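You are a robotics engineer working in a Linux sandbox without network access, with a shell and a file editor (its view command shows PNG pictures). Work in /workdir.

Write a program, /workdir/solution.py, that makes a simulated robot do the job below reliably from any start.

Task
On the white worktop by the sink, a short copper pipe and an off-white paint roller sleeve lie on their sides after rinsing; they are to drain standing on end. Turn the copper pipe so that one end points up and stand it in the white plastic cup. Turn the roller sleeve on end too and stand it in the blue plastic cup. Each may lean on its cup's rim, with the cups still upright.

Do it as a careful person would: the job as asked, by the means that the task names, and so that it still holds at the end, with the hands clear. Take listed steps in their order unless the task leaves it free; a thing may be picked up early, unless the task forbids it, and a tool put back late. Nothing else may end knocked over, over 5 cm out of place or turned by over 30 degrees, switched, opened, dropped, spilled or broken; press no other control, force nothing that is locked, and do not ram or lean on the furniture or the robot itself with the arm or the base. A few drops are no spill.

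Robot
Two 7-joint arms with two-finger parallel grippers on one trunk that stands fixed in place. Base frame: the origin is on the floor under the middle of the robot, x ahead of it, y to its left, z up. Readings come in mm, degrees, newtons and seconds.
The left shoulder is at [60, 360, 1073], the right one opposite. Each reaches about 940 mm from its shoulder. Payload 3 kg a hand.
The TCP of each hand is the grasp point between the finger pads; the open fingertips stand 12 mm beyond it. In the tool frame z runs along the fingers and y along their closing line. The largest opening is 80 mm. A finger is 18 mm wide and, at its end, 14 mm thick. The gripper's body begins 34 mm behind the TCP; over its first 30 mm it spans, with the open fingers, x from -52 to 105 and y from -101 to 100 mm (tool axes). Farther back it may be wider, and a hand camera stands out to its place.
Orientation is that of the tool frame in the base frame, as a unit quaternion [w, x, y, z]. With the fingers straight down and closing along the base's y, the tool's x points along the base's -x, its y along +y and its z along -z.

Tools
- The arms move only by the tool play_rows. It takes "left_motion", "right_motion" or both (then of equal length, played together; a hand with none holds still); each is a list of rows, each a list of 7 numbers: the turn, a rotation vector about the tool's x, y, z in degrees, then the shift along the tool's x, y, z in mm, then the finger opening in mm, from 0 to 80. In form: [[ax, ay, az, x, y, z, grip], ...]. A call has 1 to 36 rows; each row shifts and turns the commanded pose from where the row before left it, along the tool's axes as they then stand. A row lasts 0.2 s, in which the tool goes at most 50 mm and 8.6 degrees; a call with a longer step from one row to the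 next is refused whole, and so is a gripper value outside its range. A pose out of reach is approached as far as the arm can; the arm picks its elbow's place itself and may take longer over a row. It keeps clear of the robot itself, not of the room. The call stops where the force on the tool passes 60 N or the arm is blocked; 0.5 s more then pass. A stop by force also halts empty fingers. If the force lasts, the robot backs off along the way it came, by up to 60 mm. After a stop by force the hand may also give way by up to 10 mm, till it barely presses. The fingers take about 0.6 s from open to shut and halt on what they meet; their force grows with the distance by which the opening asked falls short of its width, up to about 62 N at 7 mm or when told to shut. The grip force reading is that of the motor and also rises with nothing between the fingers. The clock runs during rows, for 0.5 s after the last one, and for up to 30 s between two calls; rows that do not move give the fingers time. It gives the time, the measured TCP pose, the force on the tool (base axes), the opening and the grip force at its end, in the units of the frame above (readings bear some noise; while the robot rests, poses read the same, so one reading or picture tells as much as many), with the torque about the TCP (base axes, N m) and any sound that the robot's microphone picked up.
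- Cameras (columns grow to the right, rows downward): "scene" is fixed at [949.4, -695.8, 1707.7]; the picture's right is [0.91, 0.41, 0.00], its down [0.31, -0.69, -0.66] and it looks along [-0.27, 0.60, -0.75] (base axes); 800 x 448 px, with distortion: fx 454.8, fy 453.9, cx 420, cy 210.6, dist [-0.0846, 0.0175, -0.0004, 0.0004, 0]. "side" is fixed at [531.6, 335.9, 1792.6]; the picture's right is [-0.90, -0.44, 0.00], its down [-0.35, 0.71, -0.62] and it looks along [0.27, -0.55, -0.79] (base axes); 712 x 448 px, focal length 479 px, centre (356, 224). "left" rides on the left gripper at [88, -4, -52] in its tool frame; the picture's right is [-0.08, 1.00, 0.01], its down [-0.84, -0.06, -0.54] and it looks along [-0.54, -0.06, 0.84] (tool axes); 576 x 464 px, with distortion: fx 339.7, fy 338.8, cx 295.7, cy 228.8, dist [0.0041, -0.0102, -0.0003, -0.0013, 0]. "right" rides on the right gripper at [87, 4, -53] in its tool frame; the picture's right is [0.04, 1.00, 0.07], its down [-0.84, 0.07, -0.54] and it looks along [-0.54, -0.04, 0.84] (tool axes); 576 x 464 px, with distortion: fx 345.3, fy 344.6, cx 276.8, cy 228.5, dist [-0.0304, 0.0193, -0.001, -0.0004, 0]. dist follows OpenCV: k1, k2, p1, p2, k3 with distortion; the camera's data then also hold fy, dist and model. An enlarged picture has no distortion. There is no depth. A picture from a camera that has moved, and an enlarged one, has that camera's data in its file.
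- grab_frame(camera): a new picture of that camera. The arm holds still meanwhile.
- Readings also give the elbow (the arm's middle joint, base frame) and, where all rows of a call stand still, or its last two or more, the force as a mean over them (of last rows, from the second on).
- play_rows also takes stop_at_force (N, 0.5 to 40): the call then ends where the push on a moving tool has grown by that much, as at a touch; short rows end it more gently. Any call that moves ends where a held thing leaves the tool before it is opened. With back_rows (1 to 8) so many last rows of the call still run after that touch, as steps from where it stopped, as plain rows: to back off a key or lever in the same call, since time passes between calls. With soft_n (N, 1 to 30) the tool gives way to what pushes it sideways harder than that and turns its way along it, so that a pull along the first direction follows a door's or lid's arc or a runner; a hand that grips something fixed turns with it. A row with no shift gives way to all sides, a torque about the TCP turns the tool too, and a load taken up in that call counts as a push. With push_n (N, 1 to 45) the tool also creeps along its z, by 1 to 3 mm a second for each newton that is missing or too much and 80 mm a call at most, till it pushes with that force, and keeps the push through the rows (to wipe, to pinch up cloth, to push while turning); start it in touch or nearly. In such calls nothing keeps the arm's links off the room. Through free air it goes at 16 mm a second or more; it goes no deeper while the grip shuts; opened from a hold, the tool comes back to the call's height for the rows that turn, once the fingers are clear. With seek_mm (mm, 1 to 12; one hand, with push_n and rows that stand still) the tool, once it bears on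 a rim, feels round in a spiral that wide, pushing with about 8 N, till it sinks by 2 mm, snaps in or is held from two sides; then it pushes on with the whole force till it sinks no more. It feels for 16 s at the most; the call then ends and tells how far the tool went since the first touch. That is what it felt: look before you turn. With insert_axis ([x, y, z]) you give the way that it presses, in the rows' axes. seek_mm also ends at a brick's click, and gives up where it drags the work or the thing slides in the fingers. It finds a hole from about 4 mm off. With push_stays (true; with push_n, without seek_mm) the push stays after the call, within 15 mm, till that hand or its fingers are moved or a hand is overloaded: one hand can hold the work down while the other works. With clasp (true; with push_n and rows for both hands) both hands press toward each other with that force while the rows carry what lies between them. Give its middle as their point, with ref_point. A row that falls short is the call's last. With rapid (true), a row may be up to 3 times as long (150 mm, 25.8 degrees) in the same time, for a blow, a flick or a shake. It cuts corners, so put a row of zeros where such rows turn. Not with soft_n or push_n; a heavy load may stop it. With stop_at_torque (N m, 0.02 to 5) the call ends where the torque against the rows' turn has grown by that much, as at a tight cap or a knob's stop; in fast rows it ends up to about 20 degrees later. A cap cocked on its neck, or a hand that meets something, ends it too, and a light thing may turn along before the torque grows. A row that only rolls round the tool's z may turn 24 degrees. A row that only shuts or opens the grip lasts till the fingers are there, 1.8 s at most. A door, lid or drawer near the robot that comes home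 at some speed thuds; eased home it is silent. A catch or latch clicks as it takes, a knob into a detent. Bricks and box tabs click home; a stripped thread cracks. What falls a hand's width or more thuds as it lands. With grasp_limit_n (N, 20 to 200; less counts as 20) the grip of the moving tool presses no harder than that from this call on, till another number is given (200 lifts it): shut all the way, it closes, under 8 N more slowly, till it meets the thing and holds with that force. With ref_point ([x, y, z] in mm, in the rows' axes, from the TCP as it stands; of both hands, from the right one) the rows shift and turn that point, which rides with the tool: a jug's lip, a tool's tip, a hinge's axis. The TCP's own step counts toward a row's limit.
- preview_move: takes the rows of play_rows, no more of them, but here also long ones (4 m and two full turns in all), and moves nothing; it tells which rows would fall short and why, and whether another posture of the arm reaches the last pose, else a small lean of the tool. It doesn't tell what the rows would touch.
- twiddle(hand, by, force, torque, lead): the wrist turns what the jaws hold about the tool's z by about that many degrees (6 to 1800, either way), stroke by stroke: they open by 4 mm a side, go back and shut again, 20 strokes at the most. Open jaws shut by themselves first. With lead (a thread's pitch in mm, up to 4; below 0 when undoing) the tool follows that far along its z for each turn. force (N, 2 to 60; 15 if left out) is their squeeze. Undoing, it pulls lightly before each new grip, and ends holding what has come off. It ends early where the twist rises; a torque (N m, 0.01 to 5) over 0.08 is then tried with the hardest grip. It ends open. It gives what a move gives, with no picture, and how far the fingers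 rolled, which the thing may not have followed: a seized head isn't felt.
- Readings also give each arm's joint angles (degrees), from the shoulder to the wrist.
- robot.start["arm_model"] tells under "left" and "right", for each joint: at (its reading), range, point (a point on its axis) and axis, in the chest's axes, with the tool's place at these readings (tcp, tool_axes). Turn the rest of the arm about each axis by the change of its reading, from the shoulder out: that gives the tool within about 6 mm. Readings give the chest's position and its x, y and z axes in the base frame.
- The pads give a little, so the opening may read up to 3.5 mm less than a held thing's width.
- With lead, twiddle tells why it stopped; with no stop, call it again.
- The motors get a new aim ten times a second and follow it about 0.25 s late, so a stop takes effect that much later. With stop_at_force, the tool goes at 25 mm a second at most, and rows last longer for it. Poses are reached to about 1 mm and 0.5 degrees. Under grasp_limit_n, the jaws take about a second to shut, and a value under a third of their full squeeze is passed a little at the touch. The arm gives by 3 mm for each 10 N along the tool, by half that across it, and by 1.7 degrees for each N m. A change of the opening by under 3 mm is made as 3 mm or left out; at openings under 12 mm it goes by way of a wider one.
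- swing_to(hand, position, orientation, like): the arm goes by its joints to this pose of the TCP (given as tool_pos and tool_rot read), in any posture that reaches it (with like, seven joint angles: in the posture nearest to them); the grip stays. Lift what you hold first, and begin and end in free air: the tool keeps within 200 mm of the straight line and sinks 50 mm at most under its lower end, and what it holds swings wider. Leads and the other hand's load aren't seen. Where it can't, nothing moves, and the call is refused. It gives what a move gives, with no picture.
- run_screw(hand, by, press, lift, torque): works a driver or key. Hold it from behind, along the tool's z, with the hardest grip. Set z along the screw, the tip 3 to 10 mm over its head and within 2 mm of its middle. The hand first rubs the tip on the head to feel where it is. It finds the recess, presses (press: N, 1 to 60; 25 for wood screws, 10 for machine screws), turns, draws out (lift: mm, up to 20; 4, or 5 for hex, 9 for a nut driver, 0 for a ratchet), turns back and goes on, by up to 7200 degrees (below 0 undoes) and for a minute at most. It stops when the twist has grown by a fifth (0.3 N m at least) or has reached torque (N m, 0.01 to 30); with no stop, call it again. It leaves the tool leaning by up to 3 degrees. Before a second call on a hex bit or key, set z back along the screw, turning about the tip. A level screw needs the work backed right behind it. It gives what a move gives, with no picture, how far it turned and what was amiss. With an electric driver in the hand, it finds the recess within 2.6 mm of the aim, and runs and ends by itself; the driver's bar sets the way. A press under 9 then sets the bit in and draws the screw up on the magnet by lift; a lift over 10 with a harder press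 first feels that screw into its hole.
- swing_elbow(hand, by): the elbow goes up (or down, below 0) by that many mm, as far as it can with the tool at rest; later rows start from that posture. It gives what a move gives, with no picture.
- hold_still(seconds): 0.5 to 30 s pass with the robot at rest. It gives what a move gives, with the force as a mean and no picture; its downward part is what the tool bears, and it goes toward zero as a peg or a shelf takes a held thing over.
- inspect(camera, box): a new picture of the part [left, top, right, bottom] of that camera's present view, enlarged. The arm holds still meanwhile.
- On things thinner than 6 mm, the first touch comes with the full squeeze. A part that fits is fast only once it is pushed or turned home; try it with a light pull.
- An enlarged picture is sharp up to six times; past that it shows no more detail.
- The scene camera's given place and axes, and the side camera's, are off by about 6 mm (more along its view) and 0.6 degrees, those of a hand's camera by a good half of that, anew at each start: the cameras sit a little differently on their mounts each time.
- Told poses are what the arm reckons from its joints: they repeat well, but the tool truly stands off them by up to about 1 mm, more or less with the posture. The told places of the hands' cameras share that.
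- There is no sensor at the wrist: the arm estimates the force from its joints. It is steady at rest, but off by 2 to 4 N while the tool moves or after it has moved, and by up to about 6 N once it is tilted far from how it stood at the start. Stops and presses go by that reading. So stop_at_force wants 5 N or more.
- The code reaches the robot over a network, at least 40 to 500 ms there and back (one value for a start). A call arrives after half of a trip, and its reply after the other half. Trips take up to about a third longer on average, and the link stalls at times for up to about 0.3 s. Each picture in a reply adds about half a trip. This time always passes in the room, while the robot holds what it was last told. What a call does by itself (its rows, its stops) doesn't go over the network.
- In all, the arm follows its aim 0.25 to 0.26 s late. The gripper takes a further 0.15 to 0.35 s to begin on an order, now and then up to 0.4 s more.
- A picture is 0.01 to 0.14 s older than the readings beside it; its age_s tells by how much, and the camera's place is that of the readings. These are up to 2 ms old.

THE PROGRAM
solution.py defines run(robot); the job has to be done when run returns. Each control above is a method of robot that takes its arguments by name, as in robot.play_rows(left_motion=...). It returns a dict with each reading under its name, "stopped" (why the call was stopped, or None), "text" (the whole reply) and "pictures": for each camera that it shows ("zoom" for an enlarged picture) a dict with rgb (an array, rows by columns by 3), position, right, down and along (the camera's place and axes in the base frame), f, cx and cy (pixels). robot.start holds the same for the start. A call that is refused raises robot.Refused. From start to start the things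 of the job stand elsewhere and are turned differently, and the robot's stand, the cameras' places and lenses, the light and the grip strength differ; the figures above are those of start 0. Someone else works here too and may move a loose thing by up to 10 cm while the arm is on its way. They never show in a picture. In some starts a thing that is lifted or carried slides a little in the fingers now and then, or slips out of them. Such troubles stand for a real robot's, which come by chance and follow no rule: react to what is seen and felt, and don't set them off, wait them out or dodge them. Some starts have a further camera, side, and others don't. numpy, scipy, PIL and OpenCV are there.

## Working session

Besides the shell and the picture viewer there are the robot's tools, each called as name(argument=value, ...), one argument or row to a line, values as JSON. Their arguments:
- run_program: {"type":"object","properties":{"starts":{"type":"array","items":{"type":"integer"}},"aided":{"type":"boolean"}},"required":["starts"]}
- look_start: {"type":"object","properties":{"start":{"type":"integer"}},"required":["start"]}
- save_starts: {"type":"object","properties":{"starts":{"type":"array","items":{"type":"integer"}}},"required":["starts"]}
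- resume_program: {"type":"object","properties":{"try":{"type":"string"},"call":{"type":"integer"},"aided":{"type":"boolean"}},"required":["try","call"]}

Start 0 reads:
t: 0.0
left_tool_pos: [475.5, 95.5, 1213.7]
left_tool_rot: [0.0, 0.001, 1.0, 0.0]
left_force: [0.0, 0.0, 0.0]
left_wrist_torque: [0.0, 0.0, 0.0]
left_gripper_width: 80.0
left_finger_force: 0.0
left_joint angles: [25.1, -12.6, 6.6, 111.5, 1.4, 81.0, 31.2]
left_elbow: [66.0, 346.8, 1399.1]
right_tool_pos: [465.8, -248.7, 1214.6]
right_tool_rot: [0.0, 0.0, 1.0, 0.0]
right_force: [0.0, 0.0, 0.0]
right_wrist_torque: [0.0, 0.0, 0.0]
right_gripper_width: 80.0
right_finger_force: 0.0
right_joint angles: [7.0, -25.2, 6.7, 123.2, 2.8, 81.9, 12.7]
right_elbow: [-1.0, -357.9, 1394.0]
chest position: [-0.1, 0.2, 1073.1]
chest axes: [[1.0, -0.0005, 0.0], [0.0005, 1.0, 0.0], [0.0, 0.0, 1.0]]
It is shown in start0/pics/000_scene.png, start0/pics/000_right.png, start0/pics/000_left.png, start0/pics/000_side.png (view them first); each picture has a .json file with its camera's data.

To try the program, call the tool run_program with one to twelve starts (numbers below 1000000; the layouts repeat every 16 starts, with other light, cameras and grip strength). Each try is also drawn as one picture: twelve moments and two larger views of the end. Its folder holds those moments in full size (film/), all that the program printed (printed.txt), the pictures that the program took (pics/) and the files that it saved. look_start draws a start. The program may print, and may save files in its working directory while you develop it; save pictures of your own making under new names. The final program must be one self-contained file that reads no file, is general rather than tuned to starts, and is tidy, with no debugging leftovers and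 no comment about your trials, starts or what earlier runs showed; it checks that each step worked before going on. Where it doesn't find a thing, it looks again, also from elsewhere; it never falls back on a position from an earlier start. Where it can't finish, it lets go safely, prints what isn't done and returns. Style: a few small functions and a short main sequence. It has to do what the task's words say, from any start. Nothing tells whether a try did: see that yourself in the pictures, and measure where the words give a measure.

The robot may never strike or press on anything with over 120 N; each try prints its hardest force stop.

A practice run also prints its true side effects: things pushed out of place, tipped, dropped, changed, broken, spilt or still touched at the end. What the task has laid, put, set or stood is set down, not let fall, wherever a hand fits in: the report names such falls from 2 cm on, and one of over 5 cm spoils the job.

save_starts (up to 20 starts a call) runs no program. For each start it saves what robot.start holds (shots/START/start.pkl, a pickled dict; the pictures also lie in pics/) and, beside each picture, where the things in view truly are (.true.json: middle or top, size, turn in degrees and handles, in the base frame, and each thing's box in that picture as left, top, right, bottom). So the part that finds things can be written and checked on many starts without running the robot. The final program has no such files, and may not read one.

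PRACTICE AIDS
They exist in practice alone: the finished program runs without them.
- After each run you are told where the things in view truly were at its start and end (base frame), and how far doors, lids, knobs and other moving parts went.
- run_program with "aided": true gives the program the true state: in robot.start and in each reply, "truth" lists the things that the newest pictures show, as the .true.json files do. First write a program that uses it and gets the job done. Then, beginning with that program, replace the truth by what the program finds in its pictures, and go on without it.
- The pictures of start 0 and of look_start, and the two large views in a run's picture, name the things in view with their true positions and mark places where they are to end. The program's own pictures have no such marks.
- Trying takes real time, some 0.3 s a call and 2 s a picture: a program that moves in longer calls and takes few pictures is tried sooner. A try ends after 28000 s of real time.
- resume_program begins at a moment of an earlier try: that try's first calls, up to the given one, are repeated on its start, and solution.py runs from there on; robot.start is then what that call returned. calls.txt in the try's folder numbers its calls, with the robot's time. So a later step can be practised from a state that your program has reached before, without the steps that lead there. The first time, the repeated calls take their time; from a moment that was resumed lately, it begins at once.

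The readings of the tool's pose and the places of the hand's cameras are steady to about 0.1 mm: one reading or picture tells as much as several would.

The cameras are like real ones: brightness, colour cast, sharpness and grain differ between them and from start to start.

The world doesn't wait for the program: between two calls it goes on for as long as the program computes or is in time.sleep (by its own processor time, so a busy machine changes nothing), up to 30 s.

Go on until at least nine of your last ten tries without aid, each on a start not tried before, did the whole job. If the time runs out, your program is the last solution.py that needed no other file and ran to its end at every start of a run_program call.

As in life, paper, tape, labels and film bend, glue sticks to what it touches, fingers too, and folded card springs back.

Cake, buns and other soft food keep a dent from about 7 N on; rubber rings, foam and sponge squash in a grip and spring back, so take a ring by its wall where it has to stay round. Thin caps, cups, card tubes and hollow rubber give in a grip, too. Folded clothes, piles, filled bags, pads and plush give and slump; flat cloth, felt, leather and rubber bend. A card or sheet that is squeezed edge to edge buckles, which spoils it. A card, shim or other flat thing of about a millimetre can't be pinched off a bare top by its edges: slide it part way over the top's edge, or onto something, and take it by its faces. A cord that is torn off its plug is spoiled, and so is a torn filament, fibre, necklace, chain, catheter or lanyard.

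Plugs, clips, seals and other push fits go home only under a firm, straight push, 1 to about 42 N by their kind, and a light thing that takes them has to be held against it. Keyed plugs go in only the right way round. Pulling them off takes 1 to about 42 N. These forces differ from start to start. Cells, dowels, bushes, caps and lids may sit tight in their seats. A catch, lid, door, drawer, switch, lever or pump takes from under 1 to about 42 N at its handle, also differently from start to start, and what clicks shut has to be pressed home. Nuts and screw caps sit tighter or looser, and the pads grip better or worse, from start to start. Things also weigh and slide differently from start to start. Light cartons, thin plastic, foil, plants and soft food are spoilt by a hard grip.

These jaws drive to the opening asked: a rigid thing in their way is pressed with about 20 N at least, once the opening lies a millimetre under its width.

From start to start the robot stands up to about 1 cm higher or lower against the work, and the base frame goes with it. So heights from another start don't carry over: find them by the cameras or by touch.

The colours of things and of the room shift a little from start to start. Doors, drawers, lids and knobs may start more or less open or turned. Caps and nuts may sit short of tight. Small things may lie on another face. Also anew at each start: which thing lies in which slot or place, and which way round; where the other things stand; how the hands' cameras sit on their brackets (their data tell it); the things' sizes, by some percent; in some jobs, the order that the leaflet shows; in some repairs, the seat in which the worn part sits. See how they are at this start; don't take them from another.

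```bash
cd /workdir && ls -laR . | head -50 && cat start0/pics/*.json && nproc && python3 -c "import cv2, scipy, numpy; print(cv2.__version__, scipy.__version__, numpy.__version__)"
```

```text
.:
total 16
drwxr-xr-x  4 agent agent 4096 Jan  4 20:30 .
drwxr-xr-x 22 root  root  4096 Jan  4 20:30 ..
drwxr-xr-x  2 agent agent 4096 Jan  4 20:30 pics
drwxr-xr-x  3 agent agent 4096 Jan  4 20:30 start0

./pics:
total 8
drwxr-xr-x 2 agent agent 4096 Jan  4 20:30 .
drwxr-xr-x 4 agent agent 4096 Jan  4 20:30 ..

./start0:
total 12
drwxr-xr-x 3 agent agent 4096 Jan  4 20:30 .
drwxr-xr-x 4 agent agent 4096 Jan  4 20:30 ..
drwxr-xr-x 2 agent agent 4096 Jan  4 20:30 pics

./start0/pics:
total 1824
drwxr-xr-x 2 agent agent   4096 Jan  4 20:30 .
drwxr-xr-x 3 agent agent   4096 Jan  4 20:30 ..
-rw-r--r-- 1 agent agent    276 Jan  1  1970 000_left.json
-rw-r--r-- 1 agent agent 389804 Jan  1  1970 000_left.png
-rw-r--r-- 1 agent agent    277 Jan  1  1970 000_right.json
-rw-r--r-- 1 agent agent 395532 Jan  1  1970 000_right.png
-rw-r--r-- 1 agent agent    274 Jan  1  1970 000_scene.json
-rw-r--r-- 1 agent agent 538693 Jan  1  1970 000_scene.png
-rw-r--r-- 1 agent agent    194 Jan  1  1970 000_side.json
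-rw-r--r-- 1 agent agent 508057 Jan  1  1970 000_side.png
{"position": [387.8, 91.7, 1265.1], "right": [0.086, 0.9962, -0.0142], "down": [0.8387, -0.0647, 0.5408], "along": [0.5378, -0.0583, -0.8411], "f": 339.7, "cx": 295.7, "cy": 228.8, "fy": 338.8, "dist": [0.0041, -0.0102, -0.0003, -0.0013, 0], "model": "radial", "age_s": 0.045}{"position": [379.2, -245.8, 1268.9], "right": [-0.0365, 0.9969, -0.0693], "down": [0.8414, 0.0681, 0.5361], "along": [0.5391, -0.0387, -0.8413], "f": 345.3, "cx": 276.8, "cy": 228.5, "fy": 344.6, "dist": [-0.0304, 0.0193, -0.001, -0.0004, 0], "model": "radial", "age_s": 0.04}{"position": [949.4, -695.8, 1707.7], "right": [0.9139, 0.4059, 0.0], "down": [0.3058, -0.6885, -0.6576], "along": [-0.2669, 0.601, -0.7534], "f": 454.8, "cx": 420.0, "cy": 210.6, "fy": 453.9, "dist": [-0.0846, 0.0175, -0.0004, 0.0004, 0], "model": "radial", "age_s": 0.121}{"position": [531.6, 335.9, 1792.6], "right": [-0.898, -0.44, 0.0], "down": [-0.3462, 0.7066, -0.6172], "along": [0.2716, -0.5543, -0.7868], "f": 478.9, "cx": 356.0, "cy": 224.0, "age_s": 0.121}2
4.12.0 1.16.1 2.3.5
```

View /workdir/start0/pics/000_scene.png

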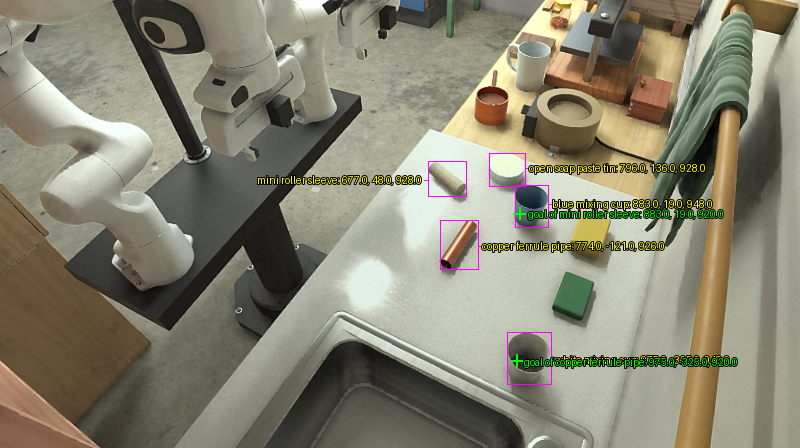

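View /workdir/start0/pics/000_right.png

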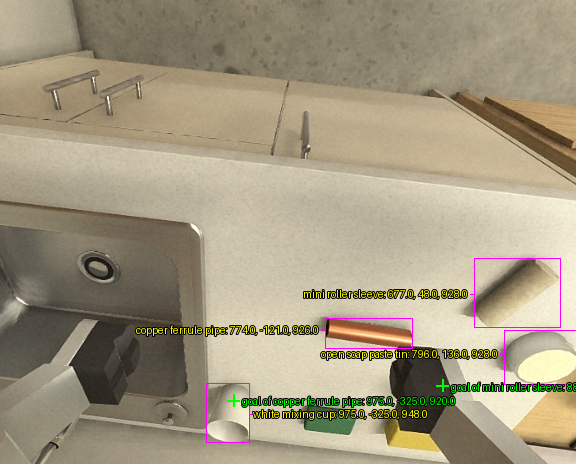

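View /workdir/start0/pics/000_left.png

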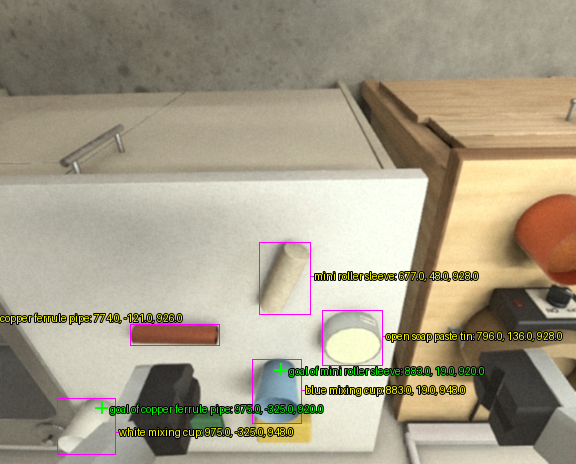

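View /workdir/start0/pics/000_side.png

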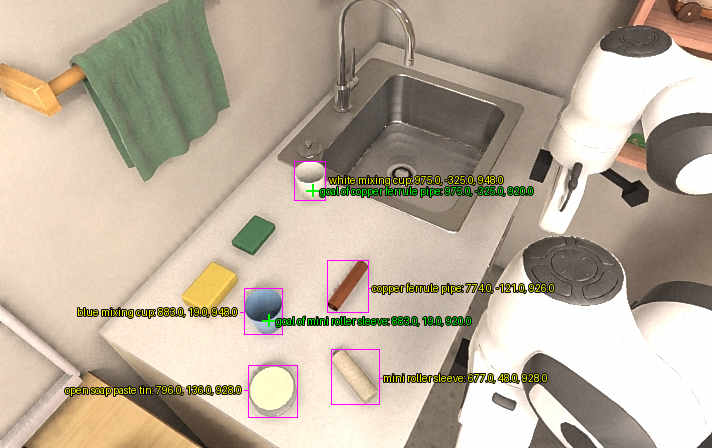

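save_starts(
  starts=[0,1,2,3,4,5,6,7,8,9,10,11,12,13,14,15,16,17,18,19],
)

```text
shots/0: start.pkl, pics/000_scene.true.json, pics/000_right.true.json, pics/000_left.true.json, pics/000_side.true.json
shots/1: start.pkl, pics/000_scene.true.json, pics/000_right.true.json, pics/000_left.true.json, pics/000_side.true.json
shots/2: start.pkl, pics/000_scene.true.json, pics/000_right.true.json, pics/000_left.true.json, pics/000_side.true.json
shots/3: start.pkl, pics/000_scene.true.json, pics/000_right.true.json, pics/000_left.true.json, pics/000_side.true.json
shots/4: start.pkl, pics/000_scene.true.json, pics/000_right.true.json, pics/000_left.true.json, pics/000_side.true.json
shots/5: start.pkl, pics/000_scene.true.json, pics/000_right.true.json, pics/000_left.true.json, pics/000_side.true.json
shots/6: start.pkl, pics/000_scene.true.json, pics/000_right.true.json, pics/000_left.true.json, pics/000_side.true.json
shots/7: start.pkl, pics/000_scene.true.json, pics/000_right.true.json, pics/000_left.true.json, pics/000_side.true.json
shots/8: start.pkl, pics/000_scene.true.json, pics/000_right.true.json, pics/000_left.true.json, pics/000_side.true.json
shots/9: start.pkl, pics/000_scene.true.json, pics/000_right.true.json, pics/000_left.true.json, pics/000_side.true.json
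shots/10: start.pkl, pics/000_scene.true.json, pics/000_right.true.json, pics/000_left.true.json, pics/000_side.true.json
shots/11: start.pkl, pics/000_scene.true.json, pics/000_right.true.json, pics/000_left.true.json, pics/000_side.true.json
shots/12: start.pkl, pics/000_scene.true.json, pics/000_right.true.json, pics/000_left.true.json, pics/000_side.true.json
shots/13: start.pkl, pics/000_scene.true.json, pics/000_right.true.json, pics/000_left.true.json, pics/000_side.true.json
shots/14: start.pkl, pics/000_scene.true.json, pics/000_right.true.json, pics/000_left.true.json, pics/000_side.true.json
shots/15: start.pkl, pics/000_scene.true.json, pics/000_right.true.json, pics/000_left.true.json, pics/000_side.true.json
shots/16: start.pkl, pics/000_scene.true.json, pics/000_right.true.json, pics/000_left.true.json, pics/000_side.true.json
shots/17: start.pkl, pics/000_scene.true.json, pics/000_right.true.json, pics/000_left.true.json, pics/000_side.true.json
shots/18: start.pkl, pics/000_scene.true.json, pics/000_right.true.json, pics/000_left.true.json, pics/000_side.true.json
shots/19: start.pkl, pics/000_scene.true.json, pics/000_right.true.json, pics/000_left.true.json, pics/000_side.true.json
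```

```bash
cd /workdir && ls shots/1/pics; cat shots/0/pics/000_scene.true.json; echo; python3 -c "
import pickle, numpy as np
s=pickle.load(open('shots/0/start.pkl','rb'))
for k,v in s.items():
    if k=='pictures':
        for c,p in v.items(): print(c,{a:(b if a!='rgb' else (b.shape,b.dtype)) for a,b in p.items()})
    else: print(k,repr(v))
"
```

```text
000_left.json
000_left.png
000_left.true.json
000_right.json
000_right.png
000_right.true.json
000_scene.json
000_scene.png
000_scene.true.json
000_side.json
000_side.png
000_side.true.json
{"time_s": 0.0, "things": [{"name": "copper ferrule pipe", "centre": [774.0, -121.0, 926.0], "size": [120.0, 26.0, 26.0], "yaw": -96.0, "tilt": 0, "foot_top_z": [913.0, 939.0], "box": [440, 220, 478, 269]}, {"name": "white mixing cup", "centre": [975.0, -325.0, 948.0], "size": [72.0, 70.0, 70.0], "yaw": -171.0, "tilt": 0, "foot_top_z": [913.0, 983.0], "box": [507, 332, 551, 384]}, {"name": "mini roller sleeve", "centre": [677.0, 48.0, 928.0], "size": [100.0, 31.0, 31.0], "yaw": -26.0, "tilt": 0, "foot_top_z": [913.0, 944.0], "box": [428, 161, 466, 196]}, {"name": "blue mixing cup", "centre": [883.0, 19.0, 948.0], "size": [72.0, 70.0, 70.0], "yaw": -109.0, "tilt": 0, "foot_top_z": [913.0, 983.0], "box": [515, 185, 548, 227]}, {"name": "open soap paste tin", "centre": [796.0, 136.0, 928.0], "size": [81.0, 81.0, 30.0], "yaw": 148.0, "tilt": 0, "foot_top_z": [913.0, 943.0], "box": [489, 153, 525, 186]}]}
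stopped None
text 't: 0.0\nleft_tool_pos: [475.5, 95.5, 1213.7]\nleft_tool_rot: [0.0, 0.001, 1.0, 0.0]\nleft_force: [0.0, 0.0, 0.0]\nleft_wrist_torque: [0.0, 0.0, 0.0]\nleft_gripper_width: 80.0\nleft_finger_force: 0.0\nleft_joint angles: [25.1, -12.6, 6.6, 111.5, 1.4, 81.0, 31.2]\nleft_elbow: [66.0, 346.8, 1399.1]\nright_tool_pos: [465.8, -248.7, 1214.6]\nright_tool_rot: [0.0, 0.0, 1.0, 0.0]\nright_force: [0.0, 0.0, 0.0]\nright_wrist_torque: [0.0, 0.0, 0.0]\nright_gripper_width: 80.0\nright_finger_force: 0.0\nright_joint angles: [7.0, -25.2, 6.7, 123.2, 2.8, 81.9, 12.7]\nright_elbow: [-1.0, -357.9, 1394.0]\nchest position: [-0.1, 0.2, 1073.1]\nchest axes: [[1.0, -0.0005, 0.0], [0.0005, 1.0, 0.0], [0.0, 0.0, 1.0]]'
t 0.0
left_tool_pos [475.5, 95.5, 1213.7]
left_tool_rot [0.0, 0.001, 1.0, 0.0]
left_force [0.0, 0.0, 0.0]
left_wrist_torque [0.0, 0.0, 0.0]
left_gripper_width 80.0
left_finger_force 0.0
left_joint angles [25.1, -12.6, 6.6, 111.5, 1.4, 81.0, 31.2]
left_elbow [66.0, 346.8, 1399.1]
right_tool_pos [465.8, -248.7, 1214.6]
right_tool_rot [0.0, 0.0, 1.0, 0.0]
right_force [0.0, 0.0, 0.0]
right_wrist_torque [0.0, 0.0, 0.0]
right_gripper_width 80.0
right_finger_force 0.0
right_joint angles [7.0, -25.2, 6.7, 123.2, 2.8, 81.9, 12.7]
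right_elbow [-1.0, -357.9, 1394.0]
chest position [-0.1, 0.2, 1073.1]
chest axes [[1.0, -0.0005, 0.0], [0.0005, 1.0, 0.0], [0.0, 0.0, 1.0]]
scene {'position': array([ 949.4, -695.8, 1707.7]), 'right': array([0.9139, 0.4059, 0.    ]), 'down': array([ 0.3058, -0.6885, -0.6576]), 'along': array([-0.2669,  0.601 , -0.7534]), 'f': 454.8, 'cx': 420.0, 'cy': 210.6, 'fy': 453.9, 'dist': array([-0.0846,  0.0175, -0.0004,  0.0004,  0.    ]), 'model': 'radial', 'age_s': 0.121, 'rgb': ((448, 800, 3), dtype('uint8'))}
right {'position': array([ 379.2, -245.8, 1268.9]), 'right': array([-0.0365,  0.9969, -0.0693]), 'down': array([0.8414, 0.0681, 0.5361]), 'along': array([ 0.5391, -0.0387, -0.8413]), 'f': 345.3, 'cx': 276.8, 'cy': 228.5, 'fy': 344.6, 'dist': array([-0.0304,  0.0193, -0.001 , -0.0004,  0.    ]), 'model': 'radial', 'age_s': 0.04, 'rgb': ((464, 576, 3), dtype('uint8'))}
left {'position': array([ 387.8,   91.7, 1265.1]), 'right': array([ 0.086 ,  0.9962, -0.0142]), 'down': array([ 0.8387, -0.0647,  0.5408]), 'along': array([ 0.5378, -0.0583, -0.8411]), 'f': 339.7, 'cx': 295.7, 'cy': 228.8, 'fy': 338.8, 'dist': array([ 0.0041, -0.0102, -0.0003, -0.0013,  0.    ]), 'model': 'radial', 'age_s': 0.045, 'rgb': ((464, 576, 3), dtype('uint8'))}
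side {'position': array([ 531.6,  335.9, 1792.6]), 'right': array([-0.898, -0.44 ,  0.   ]), 'down': array([-0.3462,  0.7066, -0.6172]), 'along': array([ 0.2716, -0.5543, -0.7868]), 'f': 478.9, 'cx': 356.0, 'cy': 224.0, 'age_s': 0.121, 'rgb': ((448, 712, 3), dtype('uint8'))}
arm_model {'left': {'at': [25.08, -12.59, 6.57, 111.49, 1.44, 81.0, 31.21], 'range': [[-164.0, 164.0], [-99.0, 99.0], [-164.0, 164.0], [6.0, 174.0], [-164.0, 164.0], [-33.0, 179.0], [-209.0, 119.0]], 'point': [[60.0, 360.0, 0.0], [60.0, 360.0, 0.0], [-2.4, 389.2, 308.4], [66.1, 346.7, 326.3], [400.2, 141.4, 347.8], [400.2, 141.4, 347.8], [475.5, 95.7, 240.8]], 'axis': [[0.0, 0.0, -1.0], [0.4239, 0.9057, 0.0], [0.1974, -0.0924, -0.976], [0.5222, 0.8524, 0.0249], [-0.8443, 0.5127, 0.1561], [0.5191, 0.8547, 0.0002], [-0.0004, 0.0, 1.0]], 'slides': [False, False, False, False, False, False, False], 'tcp': [475.5, 95.7, 140.8], 'tool_axes': [[-1.0, 0.0011, -0.0004], [0.0011, 1.0, 0.0], [0.0004, 0.0, -1.0]]}, 'right': {'at': [7.05, -25.23, 6.67, 123.16, 2.82, 81.94, 12.68], 'range': [[-164.0, 164.0], [-99.0, 99.0], [-164.0, 164.0], [6.0, 174.0], [-164.0, 164.0], [-33.0, 179.0], [-209.0, 119.0]], 'point': [[60.0, -360.0, 0.0], [60.0, -360.0, 0.0], [-73.7, -376.5, 285.9], [-1.3, -357.9, 320.8], [380.0, -267.9, 348.5], [380.0, -267.9, 348.5], [465.9, -248.6, 241.5]], 'axis': [[0.0, 0.0, 1.0], [-0.1227, 0.9924, 0.0], [-0.423, -0.0523, 0.9046], [-0.2261, 0.9728, -0.0495], [0.9659, 0.2174, -0.1404], [-0.2197, 0.9756, -0.0008], [0.0001, -0.0008, -1.0]], 'slides': [False, False, False, False, False, False, False], 'tcp': [465.9, -248.7, 141.5], 'tool_axes': [[-1.0, -0.0002, -0.0001], [-0.0002, 1.0, -0.0008], [0.0001, -0.0008, -1.0]]}}
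```

```bash
cd /workdir && python3 -c "
import pickle, numpy as np, cv2, json
for g in range(2):
  ims=[]
  for i in range(g*8,g*8+8):
    s=pickle.load(open(f'shots/{i}/start.pkl','rb'))
    im=s['pictures']['scene']['rgb'][:,:,::-1].copy()
    print(i,im.shape, s['pictures']['scene']['position'], list(s['pictures']), s['left_tool_pos'], s['right_tool_pos'])
    im=cv2.resize(im,(800,448))
    cv2.putText(im,str(i),(10,30),0,1,(0,0,255),2)
    ims.append(im)
  cv2.imwrite(f'pics/m{g}.png',np.vstack([np.hstack(ims[j:j+2]) for j in range(0,8,2)]))
"
```

```text
0 (448, 800, 3) [ 949.4 -695.8 1707.7] ['scene', 'right', 'left', 'side'] [475.5, 95.5, 1213.7] [465.8, -248.7, 1214.6]
1 (448, 800, 3) [ 920.   521.7 1659.2] ['scene', 'right', 'left', 'side'] [475.7, 229.6, 1285.7] [621.7, -244.3, 1201.2]
2 (448, 800, 3) [ 957.1  396.3 1731.3] ['scene', 'right', 'left', 'side'] [520.7, 185.8, 1291.7] [559.1, -292.0, 1278.3]
3 (448, 800, 3) [1068.2   95.9 1609. ] ['scene', 'right', 'left', 'side'] [484.6, -22.1, 1277.7] [321.7, -465.8, 1223.1]
4 (448, 800, 3) [ 732.3  478.  1607.2] ['scene', 'right', 'left', 'side'] [473.6, 104.8, 1280.2] [531.5, -371.6, 1243.0]
5 (448, 800, 3) [1004.4  516.5 1529.8] ['scene', 'right', 'left', 'side'] [528.5, 173.8, 1305.3] [562.0, -247.0, 1272.6]
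6 (448, 800, 3) [1220.6  -27.4 1513.7] ['scene', 'right', 'left', 'side'] [484.4, -22.0, 1291.3] [406.1, -486.7, 1185.2]
7 (448, 800, 3) [ 878.3  718.8 1556.4] ['scene', 'right', 'left', 'side'] [474.5, 251.9, 1249.8] [580.9, -244.5, 1232.1]
8 (448, 800, 3) [ 823.2  630.8 1613.6] ['scene', 'right', 'left', 'side'] [505.4, 306.1, 1274.3] [554.6, -190.3, 1269.3]
9 (448, 800, 3) [ 860.6 -598.7 1581.7] ['scene', 'right', 'left', 'side'] [468.2, 229.0, 1202.6] [568.7, -222.4, 1226.4]
10 (448, 800, 3) [1022.5 -582.1 1618.4] ['scene', 'right', 'left', 'side'] [507.4, 157.3, 1266.5] [580.4, -302.4, 1231.1]
11 (448, 800, 3) [ 963.9  109.6 1654. ] ['scene', 'right', 'left', 'side'] [517.5, -41.3, 1252.1] [377.8, -555.4, 1194.6]
12 (448, 800, 3) [ 899.8 -677.2 1559.4] ['scene', 'right', 'left', 'side'] [551.1, 183.1, 1270.5] [449.9, -269.2, 1249.2]
13 (448, 800, 3) [ 715.3 -858.4 2119.7] ['scene', 'right', 'left', 'side'] [619.6, 98.8, 1197.0] [517.4, -399.9, 1263.3]
14 (448, 800, 3) [ 916.5  594.5 1591.1] ['scene', 'right', 'left', 'side'] [562.9, 207.9, 1296.6] [470.8, -265.6, 1298.3]
15 (448, 800, 3) [ 875.3  358.6 1745.1] ['scene', 'right', 'left', 'side'] [604.9, 129.8, 1230.2] [479.0, -374.4, 1242.1]
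```

View /workdir/pics/m0.png

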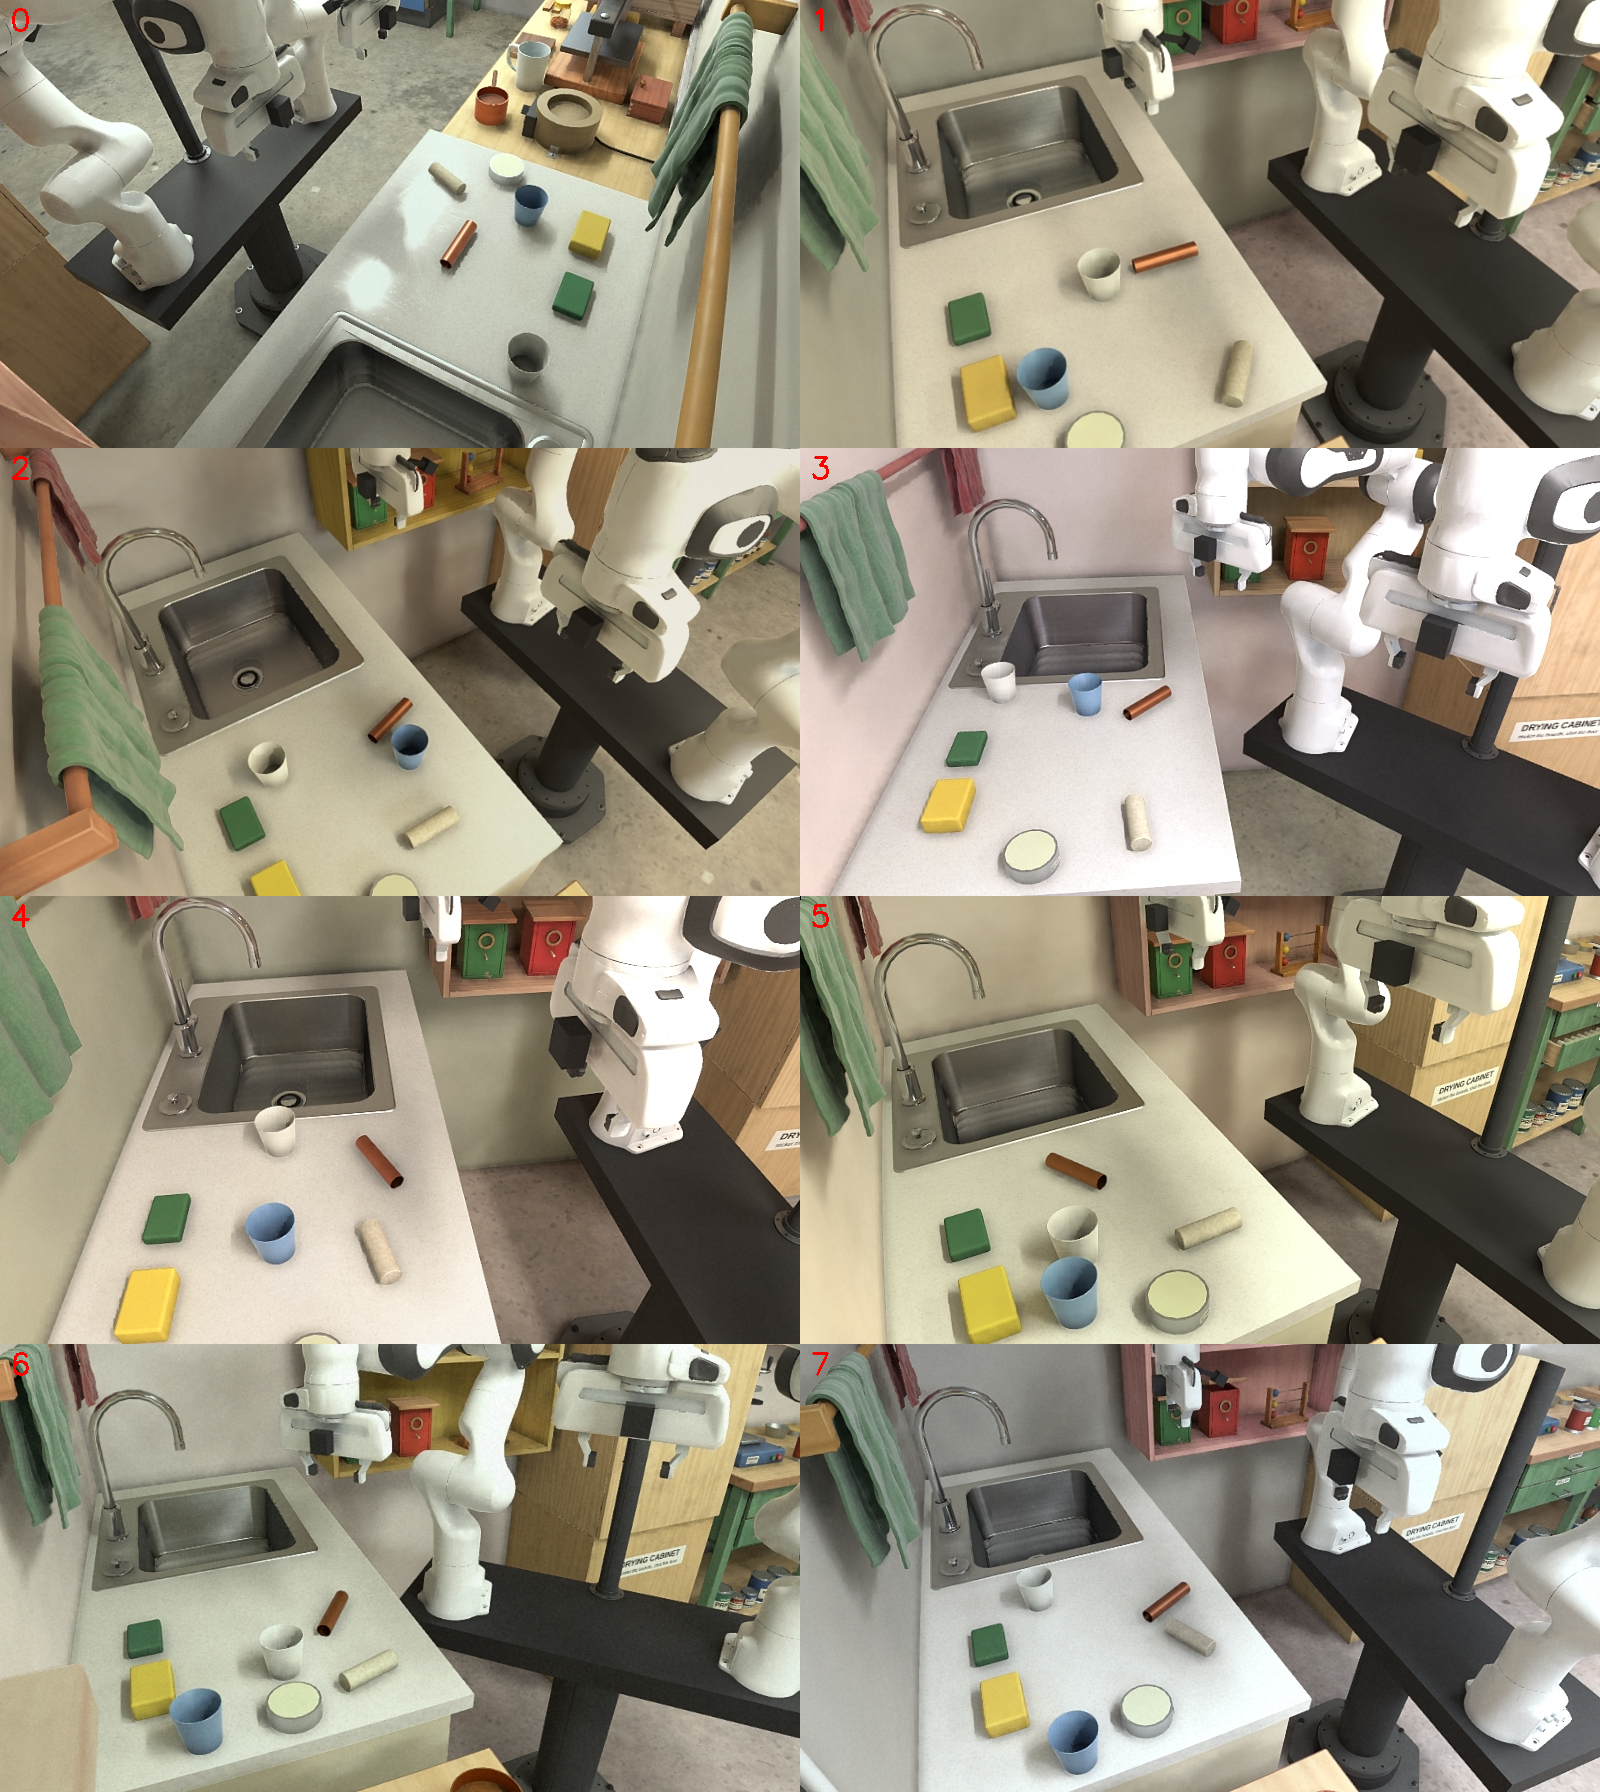

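View /workdir/pics/m1.png

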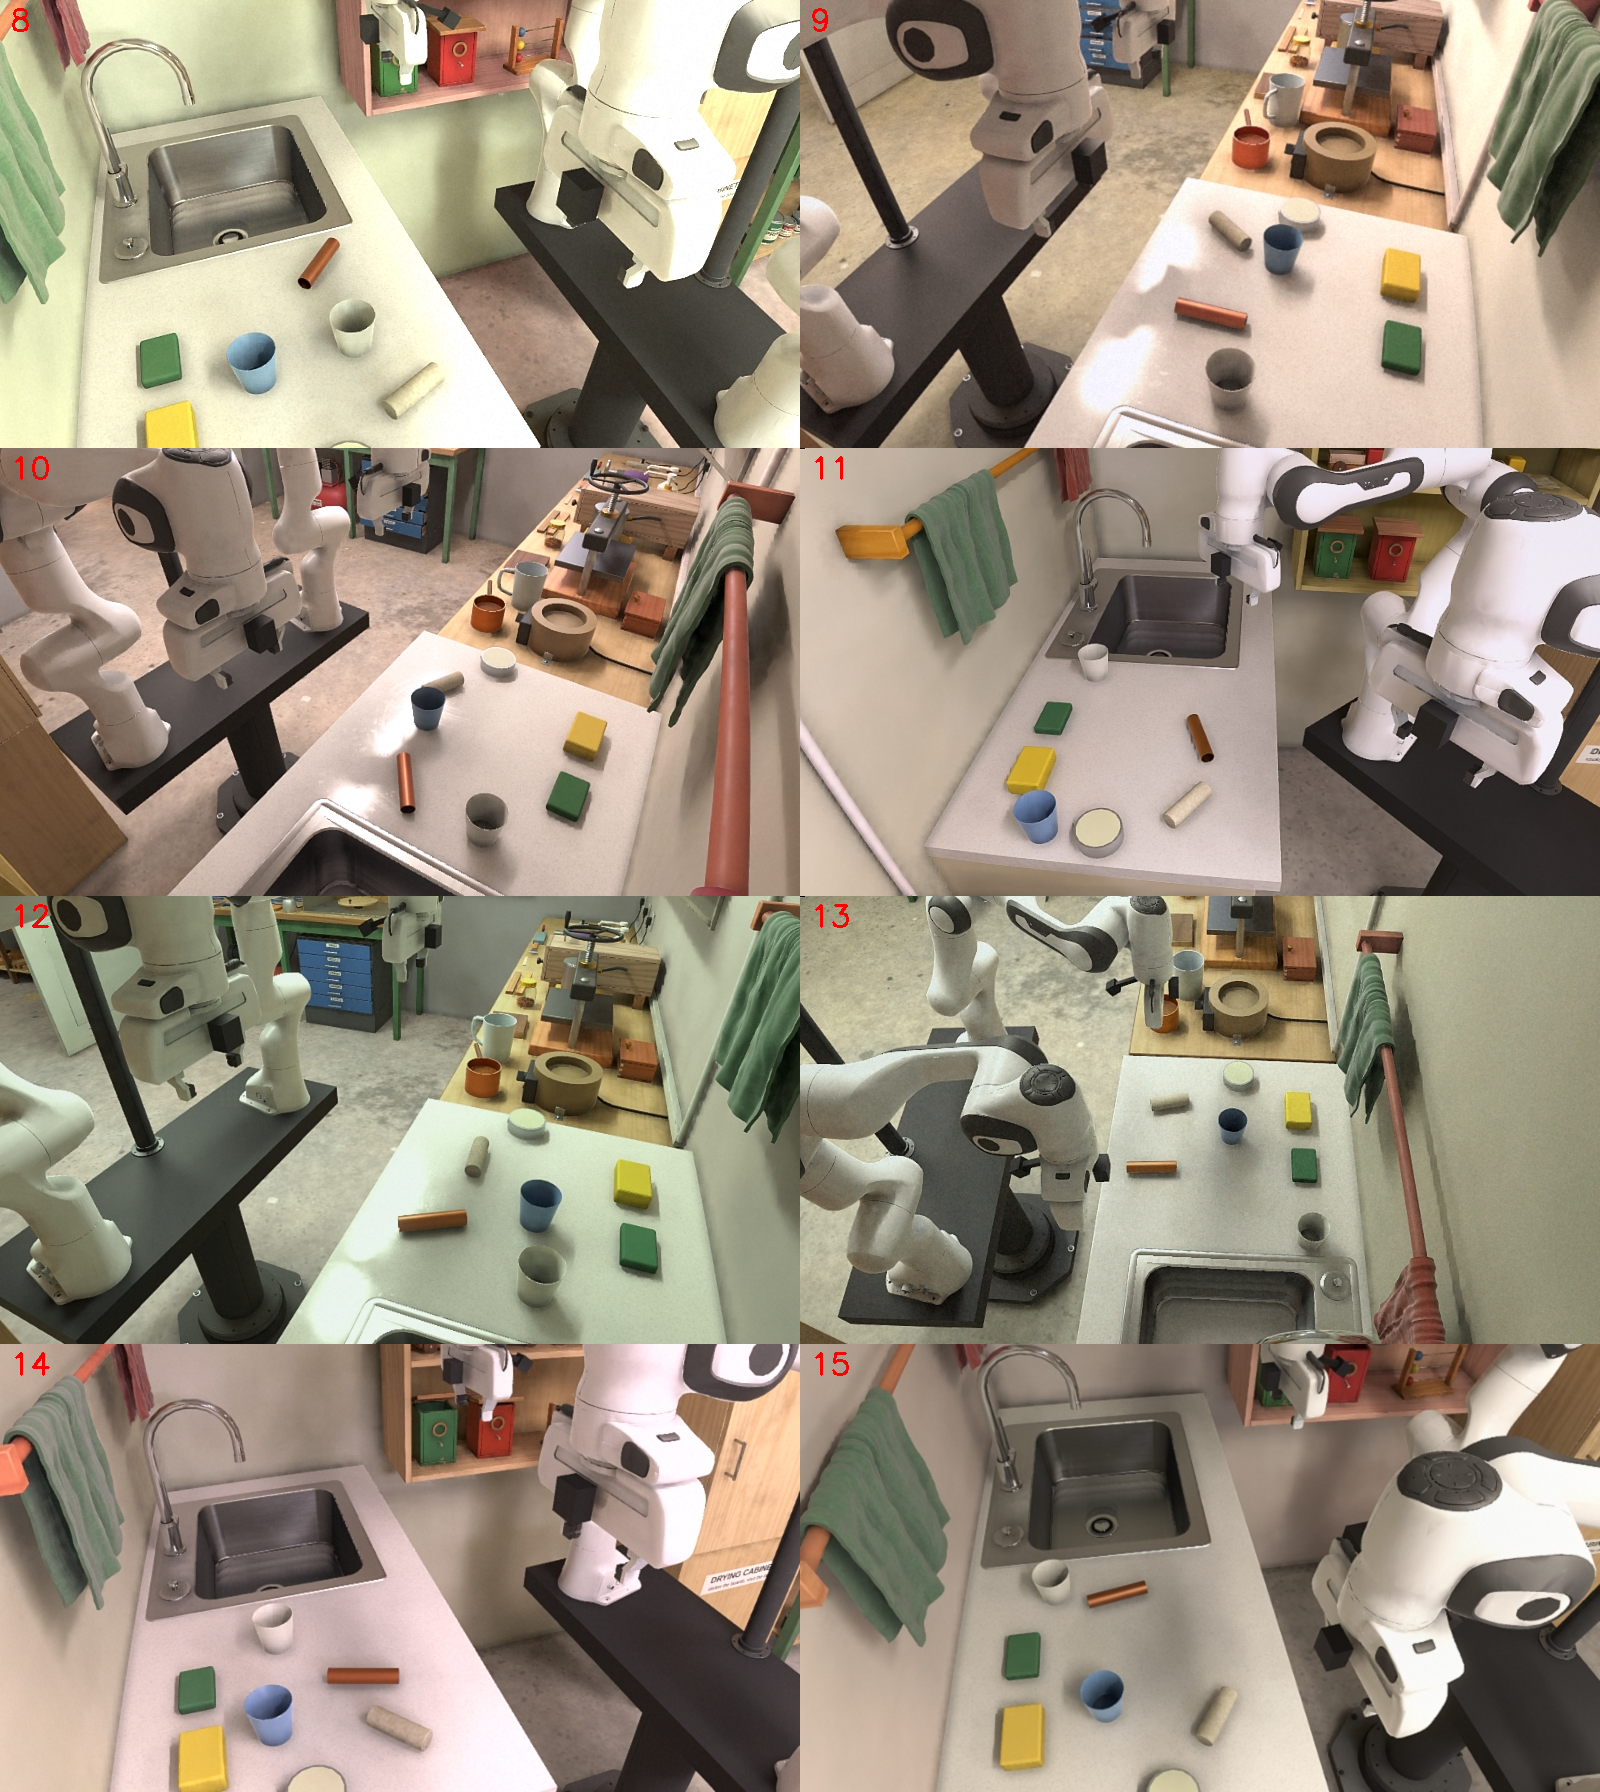

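```bash
cd /workdir && python3 -c "
import json,glob
for i in range(20):
    T={}
    for f in glob.glob(f'shots/{i}/pics/*.true.json'):
        for t in json.load(open(f))['things']: T[t['name']]=t
    print(i)
    for n in sorted(T):
        t=T[n]; print('   ',n,t['centre'],t['size'],t['yaw'],t['tilt'],t['foot_top_z'])
"
```

```text
0
    blue mixing cup [883.0, 19.0, 948.0] [72.0, 70.0, 70.0] -109.0 0 [913.0, 983.0]
    copper ferrule pipe [774.0, -121.0, 926.0] [120.0, 26.0, 26.0] -96.0 0 [913.0, 939.0]
    mini roller sleeve [677.0, 48.0, 928.0] [100.0, 31.0, 31.0] -26.0 0 [913.0, 944.0]
    open soap paste tin [796.0, 136.0, 928.0] [81.0, 81.0, 30.0] 148.0 0 [913.0, 943.0]
    white mixing cup [975.0, -325.0, 948.0] [72.0, 70.0, 70.0] -171.0 0 [913.0, 983.0]
1
    blue mixing cup [914.0, 37.0, 949.0] [72.0, 70.0, 70.0] 32.0 0 [913.0, 984.0]
    copper ferrule pipe [644.0, -129.0, 926.0] [120.0, 26.0, 26.0] -5.0 0 [913.0, 939.0]
    mini roller sleeve [650.0, 146.0, 929.0] [100.0, 31.0, 31.0] 49.0 0 [913.0, 945.0]
    white mixing cup [769.0, -118.0, 949.0] [72.0, 70.0, 70.0] 1.0 0 [913.0, 984.0]
2
    blue mixing cup [697.0, 10.0, 947.0] [72.0, 70.0, 70.0] 61.0 0 [912.0, 982.0]
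    copper ferrule pipe [685.0, -84.0, 925.0] [120.0, 26.0, 26.0] -160.0 0 [912.0, 938.0]
    mini roller sleeve [745.0, 161.0, 928.0] [100.0, 31.0, 31.0] 180.0 0 [912.0, 944.0]
    white mixing cup [950.0, -98.0, 947.0] [72.0, 70.0, 70.0] -132.0 0 [912.0, 982.0]
3
    blue mixing cup [476.0, -695.0, 936.0] [72.0, 70.0, 70.0] -109.0 0 [901.0, 972.0]
    copper ferrule pipe [388.0, -600.0, 914.0] [120.0, 26.0, 26.0] 178.0 0 [901.0, 927.0]
    mini roller sleeve [648.0, -374.0, 917.0] [100.0, 31.0, 31.0] 51.0 0 [901.0, 933.0]
    white mixing cup [569.0, -877.0, 936.0] [72.0, 70.0, 70.0] -172.0 0 [901.0, 972.0]
4
    blue mixing cup [847.0, -26.0, 953.0] [72.0, 70.0, 70.0] 72.0 0 [918.0, 988.0]
    copper ferrule pipe [668.0, -174.0, 931.0] [120.0, 26.0, 26.0] 113.0 0 [918.0, 944.0]
    mini roller sleeve [693.0, 14.0, 934.0] [100.0, 31.0, 31.0] 102.0 0 [918.0, 949.0]
    white mixing cup [842.0, -255.0, 953.0] [72.0, 70.0, 70.0] 61.0 0 [918.0, 988.0]
5
    blue mixing cup [900.0, 31.0, 954.0] [72.0, 70.0, 70.0] -98.0 0 [918.0, 989.0]
    copper ferrule pipe [790.0, -242.0, 931.0] [120.0, 26.0, 26.0] 116.0 0 [918.0, 944.0]
    mini roller sleeve [673.0, 5.0, 934.0] [100.0, 31.0, 31.0] -4.0 0 [918.0, 950.0]
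    white mixing cup [859.0, -61.0, 954.0] [72.0, 70.0, 70.0] 179.0 0 [918.0, 989.0]
6
    blue mixing cup [799.0, -506.0, 936.0] [72.0, 70.0, 70.0] 119.0 0 [901.0, 971.0]
    copper ferrule pipe [440.0, -485.0, 914.0] [120.0, 26.0, 26.0] -168.0 0 [901.0, 927.0]Traceback (most recent call last):
  File "<string>", line 9, in <module>
    t=T[n]; print('   ',n,t['centre'],t['size'],t['yaw'],t['tilt'],t['foot_top_z'])
                                      ~^^^^^^^^
KeyError: 'size'
```

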